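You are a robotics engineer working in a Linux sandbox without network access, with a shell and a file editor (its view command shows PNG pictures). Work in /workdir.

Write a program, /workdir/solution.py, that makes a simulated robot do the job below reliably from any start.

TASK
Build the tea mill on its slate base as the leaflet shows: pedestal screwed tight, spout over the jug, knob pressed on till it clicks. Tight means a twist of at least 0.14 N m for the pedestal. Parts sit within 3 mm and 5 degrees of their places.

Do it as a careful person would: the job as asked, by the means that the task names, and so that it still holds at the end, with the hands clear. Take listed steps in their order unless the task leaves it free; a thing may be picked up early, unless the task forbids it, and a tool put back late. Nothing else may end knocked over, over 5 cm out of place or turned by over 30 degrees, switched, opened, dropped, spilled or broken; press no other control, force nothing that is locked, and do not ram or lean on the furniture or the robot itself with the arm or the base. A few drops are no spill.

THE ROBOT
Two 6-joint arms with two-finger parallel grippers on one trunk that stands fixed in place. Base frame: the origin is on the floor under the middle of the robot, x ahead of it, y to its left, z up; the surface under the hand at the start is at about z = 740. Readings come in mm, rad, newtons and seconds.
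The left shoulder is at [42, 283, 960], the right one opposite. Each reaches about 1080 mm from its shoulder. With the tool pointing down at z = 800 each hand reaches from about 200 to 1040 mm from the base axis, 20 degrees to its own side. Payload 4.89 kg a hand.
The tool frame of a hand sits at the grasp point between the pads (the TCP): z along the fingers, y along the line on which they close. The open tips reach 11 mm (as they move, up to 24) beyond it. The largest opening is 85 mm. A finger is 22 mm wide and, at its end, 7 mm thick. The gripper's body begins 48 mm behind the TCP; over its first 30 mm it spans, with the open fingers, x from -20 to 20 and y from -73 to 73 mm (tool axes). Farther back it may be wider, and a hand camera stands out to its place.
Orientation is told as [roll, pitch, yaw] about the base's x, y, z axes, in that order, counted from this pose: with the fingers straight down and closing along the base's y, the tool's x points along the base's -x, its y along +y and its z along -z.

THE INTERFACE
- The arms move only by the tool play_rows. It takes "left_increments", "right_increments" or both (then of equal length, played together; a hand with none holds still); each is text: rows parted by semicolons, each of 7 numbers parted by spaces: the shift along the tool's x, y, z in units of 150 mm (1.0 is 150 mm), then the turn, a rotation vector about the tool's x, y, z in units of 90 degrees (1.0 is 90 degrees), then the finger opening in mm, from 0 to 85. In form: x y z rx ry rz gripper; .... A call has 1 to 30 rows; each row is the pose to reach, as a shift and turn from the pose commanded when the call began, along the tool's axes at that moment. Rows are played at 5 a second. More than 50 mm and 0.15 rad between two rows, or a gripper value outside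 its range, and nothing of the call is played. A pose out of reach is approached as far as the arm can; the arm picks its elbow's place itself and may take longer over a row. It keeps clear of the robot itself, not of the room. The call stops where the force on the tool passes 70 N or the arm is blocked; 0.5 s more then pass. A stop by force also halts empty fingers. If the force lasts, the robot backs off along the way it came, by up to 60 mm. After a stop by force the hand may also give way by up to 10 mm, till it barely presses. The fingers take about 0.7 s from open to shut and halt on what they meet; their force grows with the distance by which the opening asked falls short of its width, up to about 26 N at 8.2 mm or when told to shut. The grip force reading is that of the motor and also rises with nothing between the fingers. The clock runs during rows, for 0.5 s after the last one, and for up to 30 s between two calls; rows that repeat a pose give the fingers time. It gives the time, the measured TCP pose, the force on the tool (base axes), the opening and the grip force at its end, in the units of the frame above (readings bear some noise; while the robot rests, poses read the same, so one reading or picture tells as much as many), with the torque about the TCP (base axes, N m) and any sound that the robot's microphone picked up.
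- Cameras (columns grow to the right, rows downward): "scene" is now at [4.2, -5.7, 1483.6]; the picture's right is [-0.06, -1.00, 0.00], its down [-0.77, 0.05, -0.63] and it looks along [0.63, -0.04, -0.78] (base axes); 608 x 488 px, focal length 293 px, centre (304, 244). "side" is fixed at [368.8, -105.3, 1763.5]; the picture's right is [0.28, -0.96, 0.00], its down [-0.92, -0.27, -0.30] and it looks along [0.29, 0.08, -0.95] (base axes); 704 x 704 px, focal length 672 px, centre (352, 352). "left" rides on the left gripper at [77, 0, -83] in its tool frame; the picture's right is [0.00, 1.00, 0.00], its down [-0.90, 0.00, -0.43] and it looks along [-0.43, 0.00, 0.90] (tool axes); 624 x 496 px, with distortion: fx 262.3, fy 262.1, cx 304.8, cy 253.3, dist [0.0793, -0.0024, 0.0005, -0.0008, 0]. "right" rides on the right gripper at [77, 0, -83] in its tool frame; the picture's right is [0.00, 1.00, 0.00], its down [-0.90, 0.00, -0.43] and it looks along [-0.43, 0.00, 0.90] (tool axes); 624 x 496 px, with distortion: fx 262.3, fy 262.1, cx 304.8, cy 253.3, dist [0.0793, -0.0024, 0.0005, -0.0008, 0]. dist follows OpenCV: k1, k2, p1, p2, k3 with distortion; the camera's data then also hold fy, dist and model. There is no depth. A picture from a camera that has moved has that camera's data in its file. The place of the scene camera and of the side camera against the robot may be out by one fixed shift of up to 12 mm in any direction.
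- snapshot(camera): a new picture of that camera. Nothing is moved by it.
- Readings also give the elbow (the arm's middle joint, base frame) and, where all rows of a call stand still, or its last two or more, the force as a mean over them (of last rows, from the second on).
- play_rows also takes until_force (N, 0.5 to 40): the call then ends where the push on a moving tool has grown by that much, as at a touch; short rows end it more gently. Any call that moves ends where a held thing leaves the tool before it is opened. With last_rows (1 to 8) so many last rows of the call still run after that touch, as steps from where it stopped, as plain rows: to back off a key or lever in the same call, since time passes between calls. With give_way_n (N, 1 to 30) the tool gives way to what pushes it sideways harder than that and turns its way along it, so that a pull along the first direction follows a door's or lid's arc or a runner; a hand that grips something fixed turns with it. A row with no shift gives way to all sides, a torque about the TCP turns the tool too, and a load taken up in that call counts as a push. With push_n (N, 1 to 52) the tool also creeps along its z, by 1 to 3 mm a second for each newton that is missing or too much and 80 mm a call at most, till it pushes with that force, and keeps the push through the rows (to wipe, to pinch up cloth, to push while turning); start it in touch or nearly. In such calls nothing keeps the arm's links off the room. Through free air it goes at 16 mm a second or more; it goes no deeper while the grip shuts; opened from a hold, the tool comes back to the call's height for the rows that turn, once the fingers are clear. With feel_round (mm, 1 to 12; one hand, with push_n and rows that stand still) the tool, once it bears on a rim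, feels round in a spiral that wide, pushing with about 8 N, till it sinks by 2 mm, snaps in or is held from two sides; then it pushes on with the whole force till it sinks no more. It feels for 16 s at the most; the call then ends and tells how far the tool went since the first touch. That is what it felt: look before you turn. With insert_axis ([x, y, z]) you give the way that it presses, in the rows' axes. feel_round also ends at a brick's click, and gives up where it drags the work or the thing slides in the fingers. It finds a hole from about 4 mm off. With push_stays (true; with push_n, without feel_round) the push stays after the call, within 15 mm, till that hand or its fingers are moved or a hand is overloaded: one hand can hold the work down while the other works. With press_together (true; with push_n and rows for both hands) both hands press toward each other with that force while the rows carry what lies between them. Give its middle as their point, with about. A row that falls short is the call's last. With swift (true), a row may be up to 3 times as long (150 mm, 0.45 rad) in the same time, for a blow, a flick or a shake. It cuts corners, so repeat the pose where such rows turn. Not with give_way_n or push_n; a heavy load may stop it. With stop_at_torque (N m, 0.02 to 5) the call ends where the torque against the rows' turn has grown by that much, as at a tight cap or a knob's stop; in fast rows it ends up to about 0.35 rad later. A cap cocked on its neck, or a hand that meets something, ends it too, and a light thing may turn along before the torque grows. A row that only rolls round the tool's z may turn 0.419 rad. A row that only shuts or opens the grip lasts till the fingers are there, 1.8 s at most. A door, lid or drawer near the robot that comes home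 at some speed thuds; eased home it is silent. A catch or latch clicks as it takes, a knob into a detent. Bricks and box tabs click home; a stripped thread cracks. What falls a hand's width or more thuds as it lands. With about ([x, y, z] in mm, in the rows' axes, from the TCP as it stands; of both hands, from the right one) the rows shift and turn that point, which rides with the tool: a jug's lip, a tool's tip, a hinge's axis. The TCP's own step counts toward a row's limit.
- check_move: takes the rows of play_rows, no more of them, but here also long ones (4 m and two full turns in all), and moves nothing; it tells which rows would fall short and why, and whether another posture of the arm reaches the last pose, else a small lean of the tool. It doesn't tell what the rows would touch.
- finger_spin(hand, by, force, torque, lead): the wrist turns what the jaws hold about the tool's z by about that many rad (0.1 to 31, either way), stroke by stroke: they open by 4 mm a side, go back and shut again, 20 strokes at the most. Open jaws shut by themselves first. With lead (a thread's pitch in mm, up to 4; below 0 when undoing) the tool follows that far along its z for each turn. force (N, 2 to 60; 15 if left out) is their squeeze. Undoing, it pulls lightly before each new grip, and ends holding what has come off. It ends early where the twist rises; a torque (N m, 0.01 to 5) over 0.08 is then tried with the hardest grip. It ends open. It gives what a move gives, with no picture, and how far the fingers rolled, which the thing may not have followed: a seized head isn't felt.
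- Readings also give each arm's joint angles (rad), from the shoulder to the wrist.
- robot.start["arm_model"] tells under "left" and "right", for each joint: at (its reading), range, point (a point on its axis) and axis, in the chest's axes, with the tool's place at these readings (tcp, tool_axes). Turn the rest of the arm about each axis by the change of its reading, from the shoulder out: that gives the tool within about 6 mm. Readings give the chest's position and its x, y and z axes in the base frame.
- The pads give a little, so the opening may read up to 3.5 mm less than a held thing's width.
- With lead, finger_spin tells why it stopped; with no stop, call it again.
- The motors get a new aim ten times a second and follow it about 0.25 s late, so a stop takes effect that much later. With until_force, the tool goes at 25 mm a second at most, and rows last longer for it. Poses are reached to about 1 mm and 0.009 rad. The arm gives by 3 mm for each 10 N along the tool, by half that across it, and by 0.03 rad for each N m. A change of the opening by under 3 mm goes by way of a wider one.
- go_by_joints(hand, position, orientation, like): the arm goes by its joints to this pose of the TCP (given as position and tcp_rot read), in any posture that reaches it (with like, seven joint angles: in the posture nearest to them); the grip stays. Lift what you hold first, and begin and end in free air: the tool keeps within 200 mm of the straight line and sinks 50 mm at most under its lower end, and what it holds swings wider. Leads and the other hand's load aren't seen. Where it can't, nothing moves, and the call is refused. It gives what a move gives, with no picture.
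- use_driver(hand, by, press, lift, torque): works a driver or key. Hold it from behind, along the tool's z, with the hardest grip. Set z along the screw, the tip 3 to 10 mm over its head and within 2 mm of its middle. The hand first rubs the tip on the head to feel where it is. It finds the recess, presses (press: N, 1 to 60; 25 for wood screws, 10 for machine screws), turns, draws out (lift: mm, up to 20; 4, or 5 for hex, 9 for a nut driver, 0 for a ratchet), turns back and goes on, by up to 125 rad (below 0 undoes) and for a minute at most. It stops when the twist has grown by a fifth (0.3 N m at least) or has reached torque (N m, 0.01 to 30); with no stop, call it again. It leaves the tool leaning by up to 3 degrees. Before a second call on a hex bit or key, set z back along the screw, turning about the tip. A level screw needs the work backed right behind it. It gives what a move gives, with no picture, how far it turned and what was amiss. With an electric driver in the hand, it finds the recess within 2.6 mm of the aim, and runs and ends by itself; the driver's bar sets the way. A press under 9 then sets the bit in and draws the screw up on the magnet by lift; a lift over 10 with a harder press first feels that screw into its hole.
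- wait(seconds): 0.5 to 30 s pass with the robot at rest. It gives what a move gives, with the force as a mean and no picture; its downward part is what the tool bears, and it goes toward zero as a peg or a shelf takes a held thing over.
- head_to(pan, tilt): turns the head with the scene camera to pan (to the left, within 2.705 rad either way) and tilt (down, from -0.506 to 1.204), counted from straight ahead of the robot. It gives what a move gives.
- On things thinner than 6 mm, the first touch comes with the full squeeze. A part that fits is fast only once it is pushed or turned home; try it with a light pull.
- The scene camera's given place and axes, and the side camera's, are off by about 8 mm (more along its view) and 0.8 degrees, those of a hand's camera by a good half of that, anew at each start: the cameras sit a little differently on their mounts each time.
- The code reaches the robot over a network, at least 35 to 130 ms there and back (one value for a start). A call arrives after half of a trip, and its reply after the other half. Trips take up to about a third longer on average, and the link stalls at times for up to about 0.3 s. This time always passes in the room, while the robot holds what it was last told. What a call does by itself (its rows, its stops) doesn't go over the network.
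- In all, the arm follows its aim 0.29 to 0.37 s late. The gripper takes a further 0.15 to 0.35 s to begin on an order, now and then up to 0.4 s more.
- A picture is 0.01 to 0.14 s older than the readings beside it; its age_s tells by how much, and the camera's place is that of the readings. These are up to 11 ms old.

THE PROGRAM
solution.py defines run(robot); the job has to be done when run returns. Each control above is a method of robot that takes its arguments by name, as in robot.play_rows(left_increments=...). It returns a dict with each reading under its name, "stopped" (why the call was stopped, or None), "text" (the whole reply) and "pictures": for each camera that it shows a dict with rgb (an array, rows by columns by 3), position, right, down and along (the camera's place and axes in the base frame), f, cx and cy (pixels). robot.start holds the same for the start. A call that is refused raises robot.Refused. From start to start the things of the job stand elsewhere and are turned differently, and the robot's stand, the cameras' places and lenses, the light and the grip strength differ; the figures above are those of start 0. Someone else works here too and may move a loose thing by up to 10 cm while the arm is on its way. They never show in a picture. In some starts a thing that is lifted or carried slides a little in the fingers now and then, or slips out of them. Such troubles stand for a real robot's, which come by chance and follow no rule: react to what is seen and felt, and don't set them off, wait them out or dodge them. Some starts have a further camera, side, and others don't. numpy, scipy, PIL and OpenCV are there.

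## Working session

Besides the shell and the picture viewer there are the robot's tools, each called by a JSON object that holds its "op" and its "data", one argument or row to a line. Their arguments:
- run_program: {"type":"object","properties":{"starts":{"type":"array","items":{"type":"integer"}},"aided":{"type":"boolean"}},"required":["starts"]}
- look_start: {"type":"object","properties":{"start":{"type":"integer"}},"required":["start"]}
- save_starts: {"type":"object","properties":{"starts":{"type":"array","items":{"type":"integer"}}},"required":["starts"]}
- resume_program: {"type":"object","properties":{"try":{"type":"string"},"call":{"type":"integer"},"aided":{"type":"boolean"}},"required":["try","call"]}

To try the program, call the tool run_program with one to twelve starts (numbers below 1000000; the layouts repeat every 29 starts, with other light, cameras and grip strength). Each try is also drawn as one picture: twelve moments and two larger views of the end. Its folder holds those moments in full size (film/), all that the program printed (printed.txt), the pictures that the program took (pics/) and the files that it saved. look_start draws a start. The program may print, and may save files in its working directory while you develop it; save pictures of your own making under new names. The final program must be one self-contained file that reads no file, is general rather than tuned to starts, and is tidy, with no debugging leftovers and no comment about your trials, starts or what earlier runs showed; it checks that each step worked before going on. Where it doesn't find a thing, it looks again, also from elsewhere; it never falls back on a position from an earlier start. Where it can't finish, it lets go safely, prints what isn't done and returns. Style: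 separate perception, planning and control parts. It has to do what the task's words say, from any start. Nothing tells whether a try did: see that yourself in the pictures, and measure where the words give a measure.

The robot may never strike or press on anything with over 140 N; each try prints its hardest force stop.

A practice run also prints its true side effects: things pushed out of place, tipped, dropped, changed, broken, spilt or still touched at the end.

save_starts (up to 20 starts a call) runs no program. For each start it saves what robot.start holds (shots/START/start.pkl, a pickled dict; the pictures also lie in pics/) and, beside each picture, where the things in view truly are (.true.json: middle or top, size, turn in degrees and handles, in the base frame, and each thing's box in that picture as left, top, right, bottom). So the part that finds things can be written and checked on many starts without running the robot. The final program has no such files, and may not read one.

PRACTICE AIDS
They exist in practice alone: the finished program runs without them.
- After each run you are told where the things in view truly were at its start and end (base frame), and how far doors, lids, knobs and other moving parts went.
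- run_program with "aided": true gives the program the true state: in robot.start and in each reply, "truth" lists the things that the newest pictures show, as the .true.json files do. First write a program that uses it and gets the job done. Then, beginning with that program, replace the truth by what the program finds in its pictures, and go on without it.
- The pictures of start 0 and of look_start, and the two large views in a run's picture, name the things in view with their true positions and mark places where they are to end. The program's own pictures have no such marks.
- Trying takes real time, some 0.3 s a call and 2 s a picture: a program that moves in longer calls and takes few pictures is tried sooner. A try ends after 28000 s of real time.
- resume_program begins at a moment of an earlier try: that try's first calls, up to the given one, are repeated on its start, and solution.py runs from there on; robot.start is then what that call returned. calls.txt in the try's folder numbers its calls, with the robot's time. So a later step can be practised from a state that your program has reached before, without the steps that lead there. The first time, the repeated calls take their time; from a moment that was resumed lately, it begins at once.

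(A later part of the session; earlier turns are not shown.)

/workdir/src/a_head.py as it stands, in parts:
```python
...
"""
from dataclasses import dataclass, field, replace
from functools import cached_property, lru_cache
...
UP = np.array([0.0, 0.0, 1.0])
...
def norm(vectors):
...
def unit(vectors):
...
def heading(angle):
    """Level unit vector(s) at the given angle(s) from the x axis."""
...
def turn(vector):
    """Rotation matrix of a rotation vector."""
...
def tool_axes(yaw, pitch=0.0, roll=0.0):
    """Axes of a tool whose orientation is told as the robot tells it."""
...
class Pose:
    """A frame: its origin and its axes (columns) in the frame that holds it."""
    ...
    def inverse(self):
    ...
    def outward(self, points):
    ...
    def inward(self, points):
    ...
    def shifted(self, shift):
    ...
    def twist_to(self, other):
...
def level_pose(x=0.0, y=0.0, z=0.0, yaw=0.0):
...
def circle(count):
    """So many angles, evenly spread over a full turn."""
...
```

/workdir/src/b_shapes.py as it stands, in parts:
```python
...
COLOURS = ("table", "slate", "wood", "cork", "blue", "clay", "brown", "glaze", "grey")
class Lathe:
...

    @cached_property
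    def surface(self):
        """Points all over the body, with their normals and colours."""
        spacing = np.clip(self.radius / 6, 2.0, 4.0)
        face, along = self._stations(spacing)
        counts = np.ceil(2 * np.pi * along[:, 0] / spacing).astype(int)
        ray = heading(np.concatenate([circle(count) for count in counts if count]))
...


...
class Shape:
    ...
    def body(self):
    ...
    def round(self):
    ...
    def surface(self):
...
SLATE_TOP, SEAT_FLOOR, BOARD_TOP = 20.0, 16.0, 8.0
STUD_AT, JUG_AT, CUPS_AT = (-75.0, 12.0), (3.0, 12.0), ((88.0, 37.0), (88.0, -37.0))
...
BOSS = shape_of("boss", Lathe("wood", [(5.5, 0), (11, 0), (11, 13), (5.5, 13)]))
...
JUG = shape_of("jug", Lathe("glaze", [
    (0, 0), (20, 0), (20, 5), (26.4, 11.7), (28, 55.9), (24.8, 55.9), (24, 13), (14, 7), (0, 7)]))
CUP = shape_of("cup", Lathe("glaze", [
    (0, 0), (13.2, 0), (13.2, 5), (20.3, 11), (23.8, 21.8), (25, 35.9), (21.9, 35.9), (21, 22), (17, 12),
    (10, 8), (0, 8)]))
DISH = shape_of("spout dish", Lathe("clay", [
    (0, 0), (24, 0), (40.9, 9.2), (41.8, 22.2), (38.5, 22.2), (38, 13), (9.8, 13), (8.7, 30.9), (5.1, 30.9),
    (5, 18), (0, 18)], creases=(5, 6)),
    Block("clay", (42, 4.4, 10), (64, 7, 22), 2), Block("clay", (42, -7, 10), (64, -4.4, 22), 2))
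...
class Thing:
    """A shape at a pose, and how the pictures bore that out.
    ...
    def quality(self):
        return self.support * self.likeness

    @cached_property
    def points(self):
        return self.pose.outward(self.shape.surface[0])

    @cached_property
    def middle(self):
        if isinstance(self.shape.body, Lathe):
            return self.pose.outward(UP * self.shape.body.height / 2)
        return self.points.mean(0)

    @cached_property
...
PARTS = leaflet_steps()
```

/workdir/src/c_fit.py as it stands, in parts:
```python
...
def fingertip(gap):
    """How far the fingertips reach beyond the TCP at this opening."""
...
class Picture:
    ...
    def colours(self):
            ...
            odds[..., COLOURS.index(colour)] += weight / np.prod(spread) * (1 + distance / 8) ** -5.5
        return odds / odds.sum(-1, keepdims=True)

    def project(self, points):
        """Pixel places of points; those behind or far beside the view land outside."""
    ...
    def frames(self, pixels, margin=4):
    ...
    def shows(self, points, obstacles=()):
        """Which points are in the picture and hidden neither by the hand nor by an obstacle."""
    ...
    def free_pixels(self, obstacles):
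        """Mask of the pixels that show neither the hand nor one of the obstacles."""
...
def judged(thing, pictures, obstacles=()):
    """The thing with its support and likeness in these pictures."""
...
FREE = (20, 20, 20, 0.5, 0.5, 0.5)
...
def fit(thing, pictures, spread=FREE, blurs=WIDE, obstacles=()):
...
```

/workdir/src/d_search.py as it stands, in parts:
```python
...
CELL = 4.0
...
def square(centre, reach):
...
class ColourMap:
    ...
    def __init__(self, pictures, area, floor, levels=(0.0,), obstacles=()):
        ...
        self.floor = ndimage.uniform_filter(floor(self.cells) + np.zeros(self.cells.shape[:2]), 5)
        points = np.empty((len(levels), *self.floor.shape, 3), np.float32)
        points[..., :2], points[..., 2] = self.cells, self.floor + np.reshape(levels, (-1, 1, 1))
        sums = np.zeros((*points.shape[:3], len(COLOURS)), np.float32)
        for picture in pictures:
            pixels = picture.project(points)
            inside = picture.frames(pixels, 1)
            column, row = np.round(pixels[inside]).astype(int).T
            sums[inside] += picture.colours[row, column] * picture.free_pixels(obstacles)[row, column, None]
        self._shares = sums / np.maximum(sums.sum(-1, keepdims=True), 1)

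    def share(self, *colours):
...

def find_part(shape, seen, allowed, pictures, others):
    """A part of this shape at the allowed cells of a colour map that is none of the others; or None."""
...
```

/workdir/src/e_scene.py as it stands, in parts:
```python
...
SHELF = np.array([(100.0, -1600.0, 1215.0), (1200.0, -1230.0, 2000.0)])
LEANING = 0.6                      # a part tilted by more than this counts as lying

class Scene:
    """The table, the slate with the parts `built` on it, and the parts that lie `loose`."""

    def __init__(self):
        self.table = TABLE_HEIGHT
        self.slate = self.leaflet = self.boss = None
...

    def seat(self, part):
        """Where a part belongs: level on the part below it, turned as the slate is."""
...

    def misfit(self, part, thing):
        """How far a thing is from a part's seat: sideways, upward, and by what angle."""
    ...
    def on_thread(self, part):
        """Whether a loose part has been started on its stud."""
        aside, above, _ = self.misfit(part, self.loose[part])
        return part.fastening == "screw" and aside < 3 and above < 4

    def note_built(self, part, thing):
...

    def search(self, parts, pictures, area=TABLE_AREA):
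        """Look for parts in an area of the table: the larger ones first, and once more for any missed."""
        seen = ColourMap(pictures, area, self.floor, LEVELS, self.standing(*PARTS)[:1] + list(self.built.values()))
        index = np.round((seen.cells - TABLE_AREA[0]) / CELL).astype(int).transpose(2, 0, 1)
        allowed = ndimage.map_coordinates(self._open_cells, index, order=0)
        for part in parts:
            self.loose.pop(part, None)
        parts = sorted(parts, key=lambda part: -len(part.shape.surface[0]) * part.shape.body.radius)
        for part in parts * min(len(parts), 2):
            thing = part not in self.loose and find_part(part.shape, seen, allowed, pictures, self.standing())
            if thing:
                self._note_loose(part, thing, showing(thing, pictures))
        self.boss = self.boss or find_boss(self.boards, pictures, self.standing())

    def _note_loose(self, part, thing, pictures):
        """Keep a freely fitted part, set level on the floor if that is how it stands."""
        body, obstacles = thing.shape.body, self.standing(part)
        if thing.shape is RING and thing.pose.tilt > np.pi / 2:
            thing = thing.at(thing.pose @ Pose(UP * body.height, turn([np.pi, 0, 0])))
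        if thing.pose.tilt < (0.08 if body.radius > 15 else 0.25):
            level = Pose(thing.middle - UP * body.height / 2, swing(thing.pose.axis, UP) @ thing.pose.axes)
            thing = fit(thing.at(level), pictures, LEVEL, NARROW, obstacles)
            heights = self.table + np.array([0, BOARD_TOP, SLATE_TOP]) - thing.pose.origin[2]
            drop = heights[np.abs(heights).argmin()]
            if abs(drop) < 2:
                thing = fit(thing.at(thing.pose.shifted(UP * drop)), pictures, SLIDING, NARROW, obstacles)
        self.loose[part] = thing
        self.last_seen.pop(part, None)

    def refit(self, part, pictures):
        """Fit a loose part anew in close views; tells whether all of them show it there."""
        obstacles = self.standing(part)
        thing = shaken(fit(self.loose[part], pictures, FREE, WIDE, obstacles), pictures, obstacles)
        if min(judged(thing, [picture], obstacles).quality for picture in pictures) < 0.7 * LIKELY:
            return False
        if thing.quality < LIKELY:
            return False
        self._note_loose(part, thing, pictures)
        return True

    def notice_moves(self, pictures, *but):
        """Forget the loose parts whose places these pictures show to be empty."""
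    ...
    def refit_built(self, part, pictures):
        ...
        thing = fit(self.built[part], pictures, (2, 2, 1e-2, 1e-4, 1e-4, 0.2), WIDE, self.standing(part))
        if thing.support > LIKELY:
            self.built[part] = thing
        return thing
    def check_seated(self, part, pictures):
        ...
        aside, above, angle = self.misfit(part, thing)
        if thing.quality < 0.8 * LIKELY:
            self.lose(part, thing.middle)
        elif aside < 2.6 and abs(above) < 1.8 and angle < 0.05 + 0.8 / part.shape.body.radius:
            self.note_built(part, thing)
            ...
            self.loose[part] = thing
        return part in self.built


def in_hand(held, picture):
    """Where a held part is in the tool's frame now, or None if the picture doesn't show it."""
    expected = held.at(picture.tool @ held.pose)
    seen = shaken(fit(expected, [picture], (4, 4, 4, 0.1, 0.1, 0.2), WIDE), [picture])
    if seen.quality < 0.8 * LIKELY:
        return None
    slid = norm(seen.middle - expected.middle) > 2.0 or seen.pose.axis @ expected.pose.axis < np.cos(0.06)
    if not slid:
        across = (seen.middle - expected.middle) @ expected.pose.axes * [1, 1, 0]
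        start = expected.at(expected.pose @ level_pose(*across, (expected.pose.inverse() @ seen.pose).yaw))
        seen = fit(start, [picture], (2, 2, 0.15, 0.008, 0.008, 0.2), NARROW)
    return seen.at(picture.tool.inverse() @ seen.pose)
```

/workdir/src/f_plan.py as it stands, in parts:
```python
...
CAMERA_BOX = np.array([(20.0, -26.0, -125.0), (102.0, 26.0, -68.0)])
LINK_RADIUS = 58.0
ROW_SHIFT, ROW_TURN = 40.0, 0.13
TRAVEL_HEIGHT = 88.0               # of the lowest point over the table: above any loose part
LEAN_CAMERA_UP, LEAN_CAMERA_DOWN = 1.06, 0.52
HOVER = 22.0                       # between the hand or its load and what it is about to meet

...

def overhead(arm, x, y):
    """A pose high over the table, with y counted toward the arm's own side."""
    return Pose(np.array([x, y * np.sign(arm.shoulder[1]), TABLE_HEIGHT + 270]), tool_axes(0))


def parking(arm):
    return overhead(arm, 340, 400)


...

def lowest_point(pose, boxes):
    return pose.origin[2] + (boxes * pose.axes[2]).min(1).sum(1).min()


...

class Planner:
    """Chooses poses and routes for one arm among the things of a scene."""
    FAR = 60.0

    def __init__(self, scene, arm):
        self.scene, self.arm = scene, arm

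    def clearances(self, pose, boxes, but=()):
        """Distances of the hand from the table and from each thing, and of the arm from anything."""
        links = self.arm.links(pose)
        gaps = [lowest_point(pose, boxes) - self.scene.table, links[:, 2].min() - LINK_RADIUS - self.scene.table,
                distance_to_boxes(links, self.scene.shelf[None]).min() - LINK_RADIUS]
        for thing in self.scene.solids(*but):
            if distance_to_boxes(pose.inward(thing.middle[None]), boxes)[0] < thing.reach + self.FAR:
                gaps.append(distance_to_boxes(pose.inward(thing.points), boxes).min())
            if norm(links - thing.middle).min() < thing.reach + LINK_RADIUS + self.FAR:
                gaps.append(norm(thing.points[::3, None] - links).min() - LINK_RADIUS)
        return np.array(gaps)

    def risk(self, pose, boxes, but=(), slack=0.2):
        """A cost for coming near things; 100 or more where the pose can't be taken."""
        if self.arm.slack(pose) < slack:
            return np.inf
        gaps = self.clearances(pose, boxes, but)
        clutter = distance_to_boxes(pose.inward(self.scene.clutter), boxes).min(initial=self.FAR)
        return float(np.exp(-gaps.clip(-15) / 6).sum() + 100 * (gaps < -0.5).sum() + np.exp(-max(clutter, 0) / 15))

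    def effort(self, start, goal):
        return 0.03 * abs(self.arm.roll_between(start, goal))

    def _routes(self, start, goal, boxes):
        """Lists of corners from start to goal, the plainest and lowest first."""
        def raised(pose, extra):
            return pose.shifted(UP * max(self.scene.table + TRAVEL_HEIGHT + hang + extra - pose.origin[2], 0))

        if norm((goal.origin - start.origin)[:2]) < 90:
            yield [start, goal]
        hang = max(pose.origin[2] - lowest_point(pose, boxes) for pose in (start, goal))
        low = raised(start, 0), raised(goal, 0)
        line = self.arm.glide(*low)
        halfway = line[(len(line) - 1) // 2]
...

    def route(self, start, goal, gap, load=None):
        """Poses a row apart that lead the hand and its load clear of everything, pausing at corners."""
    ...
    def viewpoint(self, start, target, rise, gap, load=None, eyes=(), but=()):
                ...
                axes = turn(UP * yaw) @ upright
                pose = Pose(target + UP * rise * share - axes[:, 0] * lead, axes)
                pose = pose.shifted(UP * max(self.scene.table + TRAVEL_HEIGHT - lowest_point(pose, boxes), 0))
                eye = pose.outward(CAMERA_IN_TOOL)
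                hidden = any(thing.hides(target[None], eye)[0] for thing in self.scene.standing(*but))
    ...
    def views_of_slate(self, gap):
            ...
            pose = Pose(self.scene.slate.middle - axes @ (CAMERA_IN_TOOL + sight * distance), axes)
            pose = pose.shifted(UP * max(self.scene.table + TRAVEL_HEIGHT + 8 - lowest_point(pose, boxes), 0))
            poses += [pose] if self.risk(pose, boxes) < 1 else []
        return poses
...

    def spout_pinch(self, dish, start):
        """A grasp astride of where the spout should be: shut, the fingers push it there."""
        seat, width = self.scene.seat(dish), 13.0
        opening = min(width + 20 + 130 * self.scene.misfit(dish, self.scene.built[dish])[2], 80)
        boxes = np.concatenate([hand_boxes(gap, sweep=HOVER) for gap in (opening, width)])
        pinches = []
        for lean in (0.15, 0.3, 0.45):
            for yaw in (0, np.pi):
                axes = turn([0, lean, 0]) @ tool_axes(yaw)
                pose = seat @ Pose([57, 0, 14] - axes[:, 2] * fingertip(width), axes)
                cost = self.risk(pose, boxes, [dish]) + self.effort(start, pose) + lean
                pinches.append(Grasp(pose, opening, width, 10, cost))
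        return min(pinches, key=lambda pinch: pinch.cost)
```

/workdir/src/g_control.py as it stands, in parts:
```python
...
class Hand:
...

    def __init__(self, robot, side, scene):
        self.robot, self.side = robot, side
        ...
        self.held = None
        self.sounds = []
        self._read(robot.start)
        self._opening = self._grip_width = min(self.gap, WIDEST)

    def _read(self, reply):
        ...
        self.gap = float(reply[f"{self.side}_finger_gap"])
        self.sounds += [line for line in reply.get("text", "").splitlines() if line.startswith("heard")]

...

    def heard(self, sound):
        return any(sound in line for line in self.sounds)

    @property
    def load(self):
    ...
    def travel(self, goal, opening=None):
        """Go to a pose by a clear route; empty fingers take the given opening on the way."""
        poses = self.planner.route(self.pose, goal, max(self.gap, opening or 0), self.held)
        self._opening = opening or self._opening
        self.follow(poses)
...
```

```bash
cd /workdir; cut -c1-230 runs/014_start20/printed.txt | head -60; python3 - <<'E'
import cv2,numpy as np
ims=[cv2.imread(f'runs/014_start20/head{i}.png') for i in (3,1,0,2,4)]
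ims.append(ims[0]*0)
cv2.imwrite('tmp/a.png',np.vstack([np.hstack(ims[:3]),np.hstack(ims[3:])]))
E
```

```text
left [280. 285. 765.] 3.1 [0.   0.04 2.83 2.87 1.57 0.  ] left hand would fall short: row 2 (row 2: the arm would meet the robot's body; short by 46.0 mm and 0.0 rad; no clear posture reaches the last pose from here; it does with 
left [280. 285. 765.] -1.6 [0.   0.04 2.83 2.87 1.57 1.5 ] left hand would fall short: row 2 (row 2: the arm would meet the robot's body; short by 46.0 mm and 0.0 rad; no clear posture reaches the last pose from here; it does with
left [280. 285. 765.] 1.6 [ 0.    0.04  2.83  2.87  1.57 -1.5 ] left hand would fall short: row 2 (row 2: the arm would meet the robot's body; short by 46.0 mm and 0.0 rad; no clear posture reaches the last pose from here; it does
left [320. 420. 765.] 3.1 [-0.54  0.04  2.83  2.87  1.57 -0.54] left hand would fall short: row 2 (row 2: the arm would meet the robot's body; short by 43.0 mm and 0.0 rad; no clear posture reaches the last pose from here; it does
left [320. 420. 765.] -1.6 [-0.54  0.04  2.83  2.87  1.57  0.96] left hand would fall short: row 2 (row 2: the arm would meet the robot's body; short by 43.0 mm and 0.0 rad; no clear posture reaches the last pose from here; it doe
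left [320. 420. 765.] 1.6 [-0.54  0.04  2.83  2.87  1.57 -2.04] left hand would fall short: row 2 (row 2: the arm would meet the robot's body; short by 43.0 mm and 0.0 rad; no clear posture reaches the last pose from here; it does
left [300. 420. 765.] 3.1 [-0.59 -0.01  2.89  2.87  1.57 -0.59] left hand would fall short: row 2 (row 2: the arm would meet the robot's body; short by 70.0 mm and 0.0 rad; another posture of the arm reaches the last pose)
left [300. 420. 765.] -1.6 [-0.59 -0.01  2.89  2.87  1.57  0.91] left hand would fall short: row 2 (row 2: the arm would meet the robot's body; short by 69.0 mm and 0.0 rad; another posture of the arm reaches the last pose)
left [300. 420. 765.] 1.6 [-0.59 -0.01  2.89  2.87  1.57 -2.09] left hand would fall short: row 2 (row 2: the arm would meet the robot's body; short by 69.0 mm and 0.0 rad; another posture of the arm reaches the last pose)
left [250. 250. 765.] 3.1 [0.18 0.03 2.84 2.87 1.57 0.18] left hand would fall short: row 2 (row 2: the arm would meet the robot's body; short by 51.0 mm and 0.0 rad; no clear posture reaches the last pose from here; it does with 
left [250. 250. 765.] -1.6 [0.18 0.03 2.84 2.87 1.57 1.68] left hand would fall short: row 2 (row 2: the arm would meet the robot's body; short by 51.0 mm and 0.0 rad; no clear posture reaches the last pose from here; it does with
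left [250. 250. 765.] 1.6 [ 0.18  0.03  2.84  2.87  1.57 -1.32] left hand would fall short: row 2 (row 2: the arm would meet the robot's body; short by 51.0 mm and 0.0 rad; no clear posture reaches the last pose from here; it does
left [220. 100. 765.] 3.1 [0.72 0.22 2.56 2.78 1.57 0.72] every row is in reach
left [220. 100. 765.] -1.6 [0.72 0.22 2.56 2.78 1.57 2.22] left hand would fall short: row 2 (row 2: the arm would meet the robot's body; short by 36.0 mm and 0.0 rad; no clear posture reaches the last pose from here; it does with
left [220. 100. 765.] 1.6 [ 0.72  0.22  2.56  2.78  1.57 -0.78] left hand would fall short: row 2 (row 2: the arm would meet the robot's body; short by 36.0 mm and 0.0 rad; no clear posture reaches the last pose from here; it does
right [ 280. -285.  765.] 3.1 [0.   0.04 2.84 2.87 1.57 0.  ] right hand would fall short: row 2 (row 2: the arm would meet the robot's body; short by 49.0 mm and 0.0 rad; no clear posture reaches the last pose from here; it does 
right [ 280. -285.  765.] -1.6 [ 0.    0.04  2.84  2.87  1.57 -1.5 ] right hand would fall short: row 2 (row 2: the arm would meet the robot's body; short by 47.0 mm and 0.0 rad; no clear posture reaches the last pose from here; i
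right [ 280. -285.  765.] 1.6 [0.   0.04 2.84 2.87 1.57 1.5 ] right hand would fall short: row 2 (row 2: the arm would meet the robot's body; short by 47.0 mm and 0.0 rad; no clear posture reaches the last pose from here; it does 
right [ 320. -420.  765.] 3.1 [-0.54  0.04  2.83  2.87  1.57 -0.54] right hand would fall short: row 2 (row 2: the arm would meet the robot's body; short by 45.0 mm and 0.0 rad; no clear posture reaches the last pose from here; it
right [ 320. -420.  765.] -1.6 [-0.54  0.04  2.83  2.87  1.57 -2.04] right hand would fall short: row 2 (row 2: the arm would meet the robot's body; short by 44.0 mm and 0.0 rad; no clear posture reaches the last pose from here; i
right [ 320. -420.  765.] 1.6 [-0.54  0.04  2.83  2.87  1.57  0.96] right hand would fall short: row 2 (row 2: the arm would meet the robot's body; short by 44.0 mm and 0.0 rad; no clear posture reaches the last pose from here; it
right [ 300. -420.  765.] 3.1 [-0.59 -0.01  2.89  2.87  1.57 -0.59] right hand would fall short: row 2 (row 2: the arm would meet the robot's body; short by 71.0 mm and 0.0 rad; another posture of the arm reaches the last pose)
right [ 300. -420.  765.] -1.6 [-0.59 -0.01  2.89  2.87  1.57 -2.09] right hand would fall short: row 2 (row 2: the arm would meet the robot's body; short by 71.0 mm and 0.0 rad; another posture of the arm reaches the last pose)
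right [ 300. -420.  765.] 1.6 [-0.59 -0.01  2.89  2.87  1.57  0.91] right hand would fall short: row 2 (row 2: the arm would meet the robot's body; short by 71.0 mm and 0.0 rad; another posture of the arm reaches the last pose)
right [ 250. -250.  765.] 3.1 [0.18 0.03 2.84 2.87 1.57 0.18] right hand would fall short: row 2 (row 2: the arm would meet the robot's body; short by 53.0 mm and 0.0 rad; no clear posture reaches the last pose from here; it does 
right [ 250. -250.  765.] -1.6 [ 0.18  0.03  2.84  2.87  1.57 -1.32] right hand would fall short: row 2 (row 2: the arm would meet the robot's body; short by 53.0 mm and 0.0 rad; no clear posture reaches the last pose from here; i
right [ 250. -250.  765.] 1.6 [0.18 0.03 2.84 2.87 1.57 1.68] right hand would fall short: row 2 (row 2: the arm would meet the robot's body; short by 53.0 mm and 0.0 rad; no clear posture reaches the last pose from here; it does 
right [ 220. -100.  765.] 3.1 [0.72 0.22 2.56 2.78 1.57 0.72] every row is in reach
right [ 220. -100.  765.] -1.6 [ 0.72  0.22  2.56  2.78  1.57 -0.78] right hand would fall short: row 2 (row 2: the arm would meet the robot's body; short by 36.0 mm and 0.0 rad; no clear posture reaches the last pose from here; i
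right [ 220. -100.  765.] 1.6 [0.72 0.22 2.56 2.78 1.57 2.22] right hand would fall short: row 2 (row 2: the arm would meet the robot's body; short by 36.0 mm and 0.0 rad; no clear posture reaches the last pose from here; it does 
idle at [ 338.8 -400.  1250.5] [[-129.0, -326.0, 1329.0], [-21.0, -375.0, 1383.0], [87.0, -425.0, 1438.0], [195.0, -474.0, 1492.0], [230.0, -397.0, 1492.0], [278.0, -372.0, 1492.0], [339.0, -400.0, 1492.0]]
left [ 280. -285.  765.] 3.1 [1.09 0.83 1.39 2.22 1.57 1.09] left hand would fall short: row 1, 2 (row 1: the arm would meet the other arm; short by 42.0 mm and 0.0 rad; another posture of the arm reaches the last pose)
left [ 280. -285.  765.] -1.6 [1.09 0.83 1.39 2.22 1.57 2.59] every row is in reach
left [ 320. -400.  765.] 3.1 [1.11 1.12 0.81 1.93 1.57 1.11] every row is in reach
left [ 320. -400.  765.] -1.6 [1.11 1.12 0.81 1.93 1.57 2.61] every row is in reach
left [ 320. -400.  830.] 3.1 [1.11 1.05 0.77 1.82 1.57 1.11] left hand would fall short: row 1 (row 1: the arm would meet the other arm; short by 73.0 mm and 0.0 rad; another posture of the arm reaches the last pose)
left [ 320. -400.  830.] -1.6 [1.11 1.05 0.77 1.82 1.57 2.61] left hand would fall short: row 1 (row 1: the arm would meet the other arm; short by 73.0 mm and 0.14 rad; another posture of the arm reaches the last pose)
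left [ 230. -330.  765.] 3.1 [1.17 0.9  1.27 2.16 1.57 1.17] left hand would fall short: row 1, 2 (row 1: the arm would meet the other arm; short by 127.0 mm and 0.0 rad; no clear posture reaches the last pose from here; it does w
left [ 230. -330.  765.] -1.6 [1.17 0.9  1.27 2.16 1.57 2.67] left hand would fall short: row 1, 2 (row 1: the arm would meet the other arm; short by 94.0 mm and 0.175 rad; no clear posture reaches the last pose from here; it does
idle at [ 339.9 -398.8 1330.6] [[-96.0, -342.0, 1348.0], [2.0, -386.0, 1423.0], [99.0, -430.0, 1498.0], [197.0, -474.0, 1573.0], [231.0, -397.0, 1573.0], [279.0, -372.0, 1573.0], [340.0, -399.0, 1573.0]]
left [ 280. -285.  765.] 3.1 [1.09 0.83 1.39 2.22 1.57 1.09] left hand would fall short: row 1, 2 (row 1: the arm would meet the other arm; short by 42.0 mm and 0.0 rad; another posture of the arm reaches the last pose)
left [ 280. -285.  765.] -1.6 [1.09 0.83 1.39 2.22 1.57 2.59] every row is in reach
left [ 320. -400.  765.] 3.1 [1.11 1.12 0.81 1.93 1.57 1.11] every row is in reach
left [ 320. -400.  765.] -1.6 [1.11 1.12 0.81 1.93 1.57 2.61] every row is in reach
left [ 320. -400.  830.] 3.1 [1.11 1.05 0.77 1.82 1.57 1.11] every row is in reach
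left [ 320. -400.  830.] -1.6 [1.11 1.05 0.77 1.82 1.57 2.61] every row is in reach
left [ 230. -330.  765.] 3.1 [1.17 0.9  1.27 2.16 1.57 1.17] left hand would fall short: row 1, 2 (row 1: the arm would meet the other arm; short by 127.0 mm and 0.0 rad; no clear posture reaches the last pose from here; it does w
left [ 230. -330.  765.] -1.6 [1.17 0.9  1.27 2.16 1.57 2.67] left hand would fall short: row 1, 2 (row 1: the arm would meet the other arm; short by 92.0 mm and 0.175 rad; no clear posture reaches the last pose from here; it does
idle at [ 339.8  400.4 1249.8] [[-128.0, 326.0, 1329.0], [-20.0, 376.0, 1383.0], [88.0, 425.0, 1438.0], [196.0, 474.0, 1492.0], [231.0, 397.0, 1492.0], [279.0, 373.0, 1492.0], [340.0, 400.0, 1492.0]]
right [280. 285. 765.] 3.1 [1.09 0.83 1.39 2.23 1.57 1.09] right hand would fall short: row 1, 2 (row 1: the arm would meet the other arm; short by 45.0 mm and 0.0 rad; another posture of the arm reaches the last pose)
right [280. 285. 765.] -1.6 [ 1.09  0.83  1.39  2.23  1.57 -0.41] every row is in reach
right [320. 400. 765.] 3.1 [1.11 1.12 0.81 1.93 1.57 1.11] every row is in reach
right [320. 400. 765.] -1.6 [ 1.11  1.12  0.81  1.93  1.57 -0.39] every row is in reach
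right [320. 400. 830.] 3.1 [1.11 1.05 0.77 1.82 1.57 1.11] every row is in reach
right [320. 400. 830.] -1.6 [ 1.11  1.05  0.77  1.82  1.57 -0.39] every row is in reach
right [230. 330. 765.] 3.1 [1.17 0.9  1.27 2.16 1.57 1.17] right hand would fall short: row 1, 2 (row 1: the arm would meet the other arm; short by 128.0 mm and 0.0 rad; no clear posture reaches the last pose from here; it does wi
right [230. 330. 765.] -1.6 [ 1.17  0.9   1.27  2.16  1.57 -0.33] right hand would fall short: row 1, 2 (row 1: the arm would meet the other arm; short by 124.0 mm and 0.244 rad; no clear posture reaches the last pose from here; i
idle at [ 340.4  399.5 1329.4] [[-96.0, 341.0, 1347.0], [1.0, 385.0, 1422.0], [99.0, 430.0, 1496.0], [196.0, 474.0, 1571.0], [231.0, 397.0, 1571.0], [279.0, 372.0, 1571.0], [340.0, 400.0, 1571.0]]
right [280. 285. 765.] 3.1 [1.09 0.83 1.39 2.23 1.57 1.09] right hand would fall short: row 1, 2 (row 1: the arm would meet the other arm; short by 45.0 mm and 0.0 rad; another posture of the arm reaches the last pose)
right [280. 285. 765.] -1.6 [ 1.09  0.83  1.39  2.23  1.57 -0.41] every row is in reach
```

View /workdir/tmp/a.png

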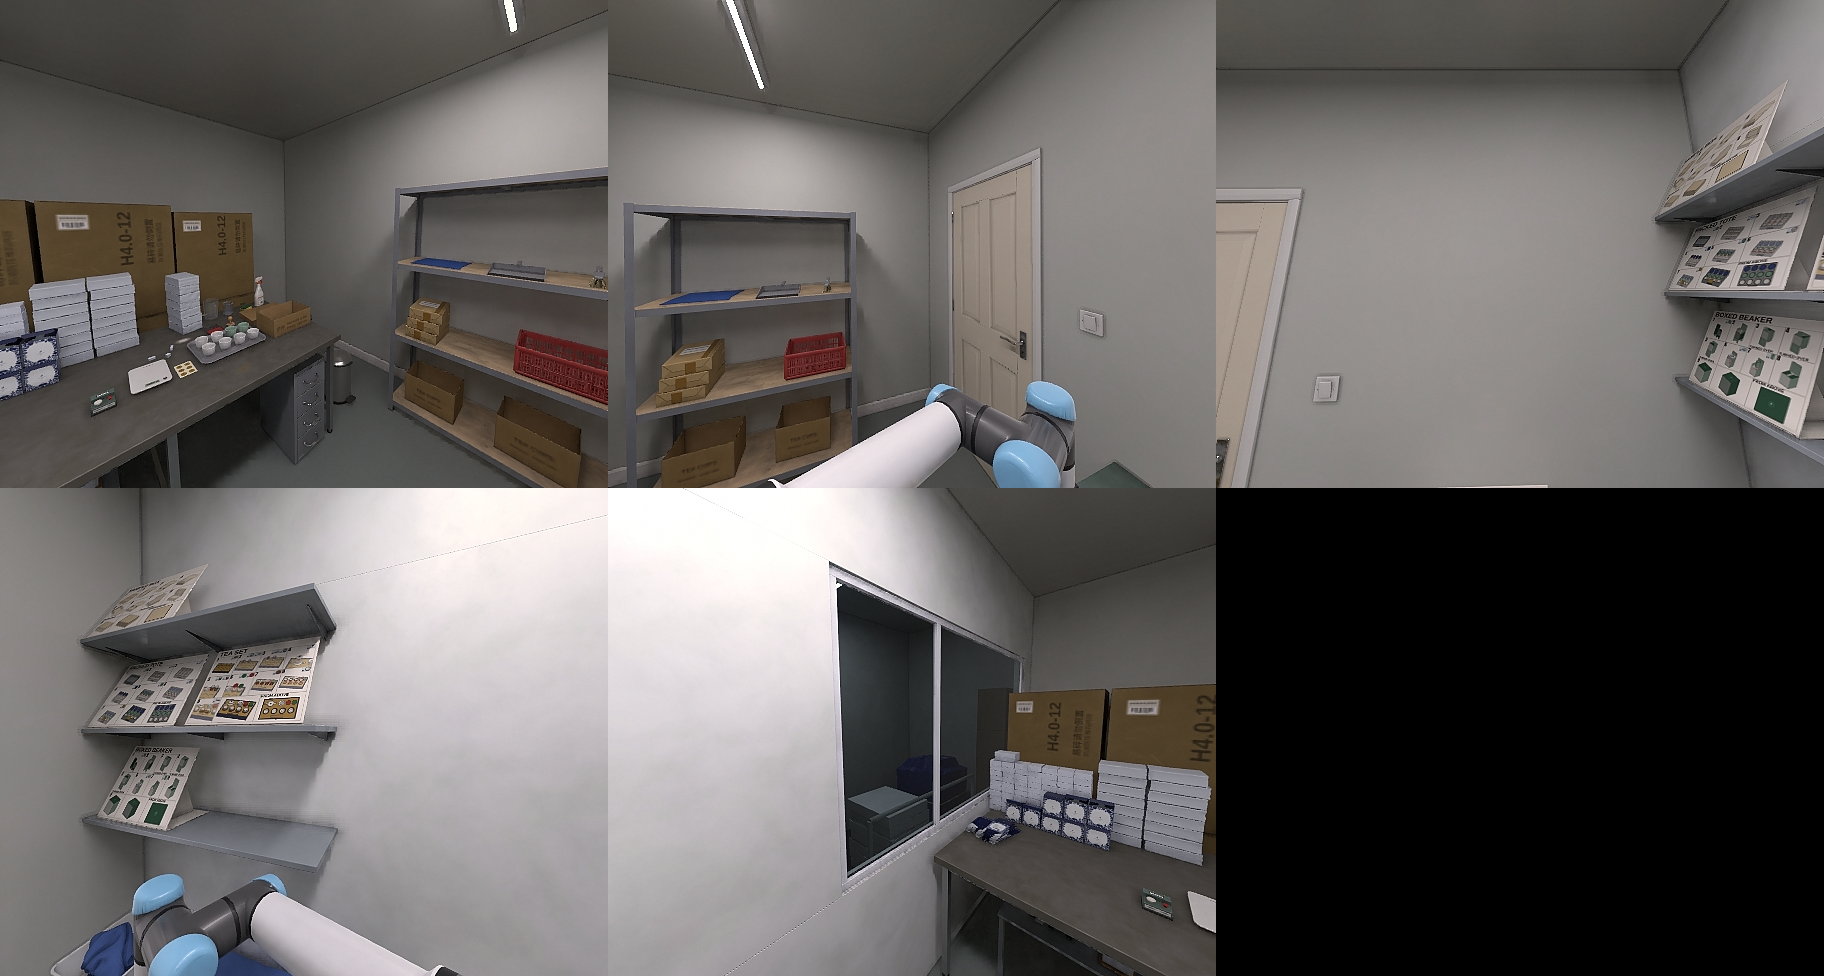

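```bash
cd /workdir && cp -r src tmp/src_013 && python3 - <<'E'
import re
def sub(f,a,b,n=1):
    s=open(f).read(); assert s.count(a)>=1,(f,a); assert n!=1 or s.count(a)==1,(f,a,s.count(a)); open(f,'w').write(s.replace(a,b))
# ---- shapes
sub('src/b_shapes.py','''        return self.support * self.likeness

''','''        return self.support * self.likeness

    @property
    def evident(self):
        """Whether a thing that was expected here shows; glare may have spoilt some of its colour."""
        return self.support * np.sqrt(self.likeness) > 0.42

    @property
    def top(self):
        return float(self.points[:, 2].max())

''')
sub('src/c_fit.py','''        return odds / odds.sum(-1, keepdims=True)
''','''        return (odds / odds.sum(-1, keepdims=True)).astype(np.float16)
''')
# ---- search
sub('src/d_search.py','''        points = np.empty((len(levels), *self.floor.shape, 3), np.float32)
        points[..., :2], points[..., 2] = self.cells, self.floor + np.reshape(levels, (-1, 1, 1))
        sums = np.zeros((*points.shape[:3], len(COLOURS)), np.float32)
        for picture in pictures:
            pixels = picture.project(points)
            inside = picture.frames(pixels, 1)
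            column, row = np.round(pixels[inside]).astype(int).T
            sums[inside] += picture.colours[row, column] * picture.free_pixels(obstacles)[row, column, None]
        self._shares = sums / np.maximum(sums.sum(-1, keepdims=True), 1)
''','''        self._shares = np.zeros((len(levels), *self.floor.shape, len(COLOURS)), np.float32)
        for picture in pictures:
            colours = picture.colours * picture.free_pixels(obstacles)[..., None]
            for layer, level in zip(self._shares, levels):
                pixels = picture.project(np.dstack([self.cells, self.floor + level]).astype(np.float32))
                inside = picture.frames(pixels, 1)
                column, row = np.round(pixels[inside]).astype(int).T
                layer[inside] += colours[row, column]
        self._shares /= np.maximum(self._shares.sum(-1, keepdims=True), 1)
''')
s=open('src/d_search.py').read()
i=s.index('def find_part(')
s=s[:i]+'''def find_part(shape, seen, allowed, pictures, obstacles, rivals=(), places=6):
    """A part of this shape at the allowed cells of a colour map that is none of the rivals; or None."""
    share = seen.share(*{COLOURS[index] for index in shape.surface[2]})
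    for rival in rivals:
        if isinstance(rival.shape.body, Lathe) and rival.shape is not BOSS:
            allowed = allowed & (norm(seen.cells - rival.middle[:2]) > rival.shape.body.radius + CELL)
    scores = [correlate(share, weights) for _, _, weights in attitudes(shape)]
    found = []
    for place in peaks(scores, places, shape.body.radius, allowed):
        thing = fit_at_peak(shape, place, seen, pictures, obstacles)
        if thing and thing.quality > LIKELY and not any(overlap(thing, rival) for rival in rivals):
            found.append(thing)
            if thing.quality > SURE:
                break
    return best_of(found)


def find_on_top(shape, support, pictures, obstacles):
    """A part that rests on another one, or None."""
    reach = support.shape.body.radius + CELL
    seen = ColourMap(pictures, square(support.middle, reach + 60), lambda cells: support.top - 4, LEVELS)
    return find_part(shape, seen, norm(seen.cells - support.middle[:2]) < reach, pictures, obstacles, places=2)


def find_at_seat(part, seat, pictures, obstacles):
    """A part that has fallen onto its own seat, squarely or askew; or None."""
    shifts = [0 * UP, *(UP * part.entry * share + way * 7 for share in (0.5, 1) for way in heading(circle(6)))]
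    thing = best_of(fit(Thing(part.shape, seat.shifted(shift)), pictures, FREE, (6,) + WIDE, obstacles)
                    for shift in shifts)
    thing = shaken(thing, pictures, obstacles)
    thing = with_spout(thing, pictures, obstacles) if part.shape is DISH else thing
    return thing if thing.quality > LIKELY else None


'''
open('src/d_search.py','w').write(s)
E
tail -c 200 tmp/src_013/d_search.py | cat -A | tail -5
```

```text
            if thing.quality > SURE:$
                break$
    return best_of(found)$
$
$
```

```bash
cd /workdir && grep -ho "heard: [a-z ,]*" runs/*/log.txt | sort | uniq -c; python3 - <<'E'
def sub(f,a,b):
    s=open(f).read(); assert s.count(a)==1,(f,a,s.count(a)); open(f,'w').write(s.replace(a,b))
def between(f,a,b,new):
    s=open(f).read(); i=s.index(a); j=s.index(b,i) if b else len(s); open(f,'w').write(s[:i]+new+s[j:])
sub('src/b_shapes.py','''    @property
    def top(self):
        return float(self.points[:, 2].max())

''','')
sub('src/b_shapes.py','''    @cached_property
    def reach(self):''','''    @cached_property
    def top(self):
        return float(self.points[:, 2].max())

    @cached_property
    def reach(self):''')
f='src/e_scene.py'
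sub(f,'''LEANING = 0.6 ''','''TRAVEL_HEIGHT = 88.0               # of the hand's lowest point over the table: above any loose part
BERTH = 170.0                      # this near the mill, which may be shifted, the hand keeps above its top
LEANING = 0.6 ''')
sub(f,'''    """The table, the slate with the parts `built` on it, and the parts that lie `loose`."""''',
'''    """The table, the slate with the parts `built` on it, and the parts that lie `loose`.

    For a part that has gone astray, `last_seen` tells where to look first.
    """''')
between(f,'    def seat(self, part):','    def misfit(','''    @property
    def stud(self):
        return self.slate.pose.outward([*STUD_AT, SLATE_TOP])

    def near_mill(self, place):
        return norm((place - self.stud)[:2]) < BERTH

    def headroom(self, place):
        """The height above which the hand and its load pass over a place."""
        tops = []
        if self.near_mill(place):
            unseen = max((part.shape.body.height for part in self.last_seen), default=0)
            tops = [thing.top + 15 + unseen for thing in self.built.values()]
            tops += [thing.top + 15 for thing in self.loose.values() if self.near_mill(thing.middle)]
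        return max([self.table + TRAVEL_HEIGHT, *tops])

    def missing(self):
        return [part for part in PARTS if part not in self.built]

    def lies(self, part):
        return part in self.loose and self.loose[part].pose.tilt > LEANING

    def covered(self, part):
        """Whether other parts are stacked over a built one."""
        return part.shape not in (JUG, CUP) and any(
            later.base and later in self.built for later in PARTS[PARTS.index(part) + 1:])

    def seat(self, part):
        """Where a part belongs: level on the part below it, turned as the slate is.

        It is drawn a little toward the stud's axis, so that the play of the joints doesn't add up.
        """
        if not part.base:
            return self.slate.pose @ level_pose(*part.seat)
        below = self.built[part.base].pose.origin
        drift = (self.stud - below) * [1, 1, 0]
        return level_pose(*(below + unit(drift) * min(norm(drift) / 2, 0.7) + part.seat), self.slate.pose.yaw)

''')
sub(f,'''        aside, above, _ = self.misfit(part, self.loose[part])
        return part.fastening == "screw" and aside < 3 and above < 4
''','''        if part.fastening != "screw":
            return False
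        aside, above, _ = self.misfit(part, self.loose[part])
        return aside < 3 and above < 7
''')
between(f,'    def search(self','    def _note_loose(','''    def search(self, parts, pictures, area=TABLE_AREA):
        """Look for parts in an area of the table: the larger ones first, and once more for any missed."""
        seen = ColourMap(pictures, area, self.floor, LEVELS, self.standing(*PARTS)[:1] + list(self.built.values()))
        index = np.round((seen.cells - TABLE_AREA[0]) / CELL).astype(int).transpose(2, 0, 1)
        allowed = ndimage.map_coordinates(self._open_cells, index, order=0)
        for part in set(parts) & set(self.loose):
            self.lose(part, self.loose[part].middle)
        parts = sorted(parts, key=lambda part: -len(part.shape.surface[0]) * part.shape.body.radius)
        for part in parts * min(len(parts), 2):
            others = self.standing()
            thing = part not in self.loose and find_part(part.shape, seen, allowed, pictures, others, others)
            if thing:
                self._note_loose(part, thing, showing(thing, pictures))
        self.boss = self.boss or find_boss(self.boards, pictures, self.standing())

    def search_above(self, part, pictures):
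        """Look for a part on its own seat and on the other parts, near where it was last seen."""
        place, others = self.last_seen[part], self.standing()
        supports = [thing for thing in (*self.built.values(), *self.loose.values())
                    if norm((thing.middle - place)[:2]) < 220 and len(showing(thing, pictures)) > 1]
        found = []
        if self.near_mill(place) and (not part.base or part.base in self.built):
            found.append(find_at_seat(part, self.seat(part), pictures, others))
        for support in sorted(supports, key=lambda thing: norm(thing.middle - place)):
            if not any(thing and thing.quality > SURE for thing in found):
                found.append(find_on_top(part.shape, support, pictures, others))
        thing = best_of(filter(None, found))
        if thing:
            self._note_loose(part, thing, showing(thing, pictures))

''')
between(f,'    def refit(self','    def notice_moves(','''    def refit(self, part, pictures):
        """Fit a loose part anew in close views; tells whether all of them show it there."""
        obstacles = self.standing(part)
        thing = shaken(fit(self.loose[part], pictures, FREE, WIDE, obstacles), pictures, obstacles)
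        if not all(judged(thing, [picture], obstacles).evident for picture in pictures):
            return False
        self._note_loose(part, thing, pictures)
        return True

''')
sub(f,'''        if thing.support > LIKELY:
            self.built[part] = thing''','''        if thing.evident:
            self.built[part] = thing''')
sub(f,'''        if thing.quality < 0.8 * LIKELY:
            self.lose(part, thing.middle)
        elif aside < 2.6 and abs(above) < 1.8 and angle''','''        if not thing.evident:
            self.lose(part, thing.middle)
        elif aside < 2.6 and abs(above) < 2.4 and angle''')
sub(f,'''        return part in self.built

''','''        return part in self.built

    def recheck(self, pictures):
        """Take as not fitted the uncovered parts that these pictures show to have left their seats."""
        for part, thing in list(self.built.items()):
            rim, obstacles = thing.points[thing.points[:, 2] > thing.top - 3], self.standing(part)
            views = [picture for picture in pictures if picture.shows(rim, obstacles).mean() > 0.6]
            if len(views) > 1 and not part.fastening and not self.covered(part):
                thing = self.refit_built(part, views)
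                if not thing.evident or thing.support < 0.6 or self.misfit(part, thing)[0] > 2.6:
                    self.loose[part] = self.built.pop(part)
                    self.check_seated(part, views)

''')
sub(f,'''    if seen.quality < 0.8 * LIKELY:
        return None''','''    if not seen.evident:
        return None''')

f='src/f_plan.py'
sub(f,'''TRAVEL_HEIGHT = 88.0               # of the lowest point over the table: above any loose part
''','')
sub(f,'''LINK_RADIUS = 58.0
''','''LINK_RADIUS = 58.0
BODY_FRONT = 185.0                 # the hand keeps ahead of this x, clear of the trunk and the shoulders
# The box round the other hand when that is parked, with y counted toward its side.
PARKED_HAND = np.array([(140.0, 290.0, 1335.0), (420.0, 540.0, 2000.0)])
''')
sub(f,'''def overhead(arm, x, y):
    """A pose high over the table, with y counted toward the arm's own side."""
    return Pose(np.array([x, y * np.sign(arm.shoulder[1]), TABLE_HEIGHT + 270]), tool_axes(0))


def parking(arm):
    return overhead(arm, 340, 400)
''','''def overhead(arm, x, y, height=270):
    """A pose high over the table, with y counted toward the arm's own side."""
    return Pose(np.array([x, y * np.sign(arm.shoulder[1]), TABLE_HEIGHT + height]), tool_axes(0))


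def parking(arm):
    """A pose so high that the other hand can work under it."""
    return overhead(arm, 340, 400, 610)
''')
sub(f,'''def lowest_point(pose, boxes):
    return pose.origin[2] + (boxes * pose.axes[2]).min(1).sum(1).min()
''','''def least_corner(pose, boxes):
    """The least x, y and z that boxes in this frame reach."""
    return pose.origin + (boxes[:, :, None] * pose.axes).min(1).sum(-1).min(0)
''')
between(f,'class Planner:','    def route(','''class Planner:
    """Chooses poses and routes for one arm among the things of a scene.

    `setbacks` are poses at which something went wrong; others are preferred to them.
    """
    FAR = 60.0

    def __init__(self, scene, arm):
        self.scene, self.arm = scene, arm
        self.setbacks = []
        self._other_hand = np.sort(PARKED_HAND * [1, -np.sign(arm.shoulder[1]), 1], 0)

    def clearances(self, pose, boxes, but=()):
        """Distances of the hand and of the arm from the table, from the robot and from each thing."""
        links, (rear, _, bottom) = self.arm.links(pose), least_corner(pose, boxes)
        gaps = [min(bottom, links[:, 2].min() - LINK_RADIUS) - self.scene.table,
                min(rear, links[-1, 0] - LINK_RADIUS) - BODY_FRONT,
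                distance_to_boxes(links, np.array([self.scene.shelf, self._other_hand])).min() - LINK_RADIUS]
        for thing in self.scene.solids(*but):
            if distance_to_boxes(pose.inward(thing.middle[None]), boxes)[0] < thing.reach + self.FAR:
                gaps.append(distance_to_boxes(pose.inward(thing.points), boxes).min())
            if norm(links - thing.middle).min() < thing.reach + LINK_RADIUS + self.FAR:
                gaps.append(norm(thing.points[::3, None] - links).min() - LINK_RADIUS)
        return np.array(gaps)

    def risk(self, pose, boxes, but=(), slack=0.2):
        """A cost for coming near things; 100 or more where the pose can't be taken."""
        if self.arm.slack(pose) < slack:
            return np.inf
        gaps = self.clearances(pose, boxes, but)
        clutter = distance_to_boxes(pose.inward(self.scene.clutter), boxes).min(initial=self.FAR)
        return float(np.exp(-gaps.clip(-15) / 6).sum() + 100 * (gaps < -0.5).sum() + np.exp(-max(clutter, 0) / 15))

    def effort(self, start, goal):
        """A cost for the wrist's turn on the way to a pose, and for the setbacks near it."""
        distances = [norm(goal.twist_to(pose) * [1, 1, 1, 50, 50, 50]) for pose in self.setbacks]
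        return 0.03 * abs(self.arm.roll_between(start, goal)) + 2 * np.exp(-np.array(distances) / 60).sum()

    def aloft(self, pose, boxes, extra=0.0):
        """The pose, raised if need be so that the boxes keep the scene's headroom."""
        lack = self.scene.headroom(pose.origin) + extra - least_corner(pose, boxes)[2]
        return pose.shifted(UP * max(lack, 0))

    def _routes(self, start, goal, boxes):
        """Lists of corners from start to goal, the plainest and lowest first."""
        def raised(pose, extra):
            own_hang = pose.origin[2] - least_corner(pose, boxes)[2]
            return self.aloft(pose, boxes, extra + hang - own_hang)

        if norm((goal.origin - start.origin)[:2]) < 90:
            yield [start, goal]
        hang = max(pose.origin[2] - least_corner(pose, boxes)[2] for pose in (start, goal))
        low = raised(start, 0), raised(goal, 0)
        line = self.arm.glide(*low)
        halfway = line[(len(line) - 1) // 2]
        over_mill = [pose for pose in line if self.scene.near_mill(pose.origin)]
        over_mill = [pose for pose in over_mill[:1] + over_mill[-1:] if raised(pose, -5).origin[2] > pose.origin[2]]
        for extra in (0, 40, 85, 130, 180):
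            ends = raised(start, extra), raised(goal, extra)
            yield [start, ends[0], *(raised(pose, extra) for pose in over_mill), ends[1], goal]
            yield [start, low[0], raised(halfway, extra), low[1], goal]
            for near in (650, 520):
                bends = [pose.shifted([min(near - pose.origin[0], 0), 0, 0]) for pose in ends]
                yield [start, ends[0], *bends, ends[1], goal]

''')
sub(f,'''                pose = Pose(target + UP * rise * share - axes[:, 0] * lead, axes)
                pose = pose.shifted(UP * max(self.scene.table + TRAVEL_HEIGHT - lowest_point(pose, boxes), 0))
''','''                pose = self.aloft(Pose(target + UP * rise * share - axes[:, 0] * lead, axes), boxes)
''')
sub(f,'''            pose = pose.shifted(UP * max(self.scene.table + TRAVEL_HEIGHT + 8 - lowest_point(pose, boxes), 0))
''','''            pose = self.aloft(pose, boxes, 8)
''')
between(f,'    def spout_pinch(',None,'''    def spout_pinch(self, dish, start):
        """A grasp astride the spout, and the tool's poses that swing it round to its place."""
        seat, now = self.scene.seat(dish), self.scene.built[dish].pose
        error = (seat.inverse() @ now).yaw
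        turns = [now @ level_pose(yaw=-angle) for angle in np.linspace(0, error, 2 + int(abs(error) / 0.05))]
        opening, width = 34.0, 13.0
        boxes = np.concatenate([hand_boxes(gap, sweep=10 + HOVER) for gap in (opening, width)])
        options = []
        for lean in (0.15, 0.3, 0.45):
            for yaw in (0, np.pi):
                axes = turn([0, lean, 0]) @ tool_axes(yaw)
                arc = [frame @ Pose([57, 0, 14] - axes[:, 2] * fingertip(width), axes) for frame in turns]
                cost = max(self.risk(pose, boxes, [dish]) for pose in arc) + self.effort(start, arc[0]) + lean
                options.append((Grasp(arc[0], opening, width, 10, cost), arc))
        return min(options, key=lambda option: option[0].cost)


''')

f='src/g_control.py'
sub(f,'''    def __init__(self, robot, side, scene):''','''    def __init__(self, robot, side, scene, sounds):''')
sub(f,'''        self.sounds = []
        self._read(robot.start)
''','''        self.sounds = sounds
        self._read(robot.start)
        self.goal = self.pose
''')
sub(f,'''        poses = self.planner.route(self.pose, goal, max(self.gap, opening or 0), self.held)
''','''        self.goal = goal
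        poses = self.planner.route(self.pose, goal, max(self.gap, opening or 0), self.held)
''')
sub(f,'''    def heard(self, sound):
        return any(sound in line for line in self.sounds)

''','')
sub(f,'''        self.sounds += [line''','''        self.sounds += [line''')
sub('src/a_head.py','from dataclasses import','from collections import Counter\nfrom dataclasses import')
E
grep -n "lowest_point" src/*
```

```text
      5 heard: snap
      1 heard: thud
```

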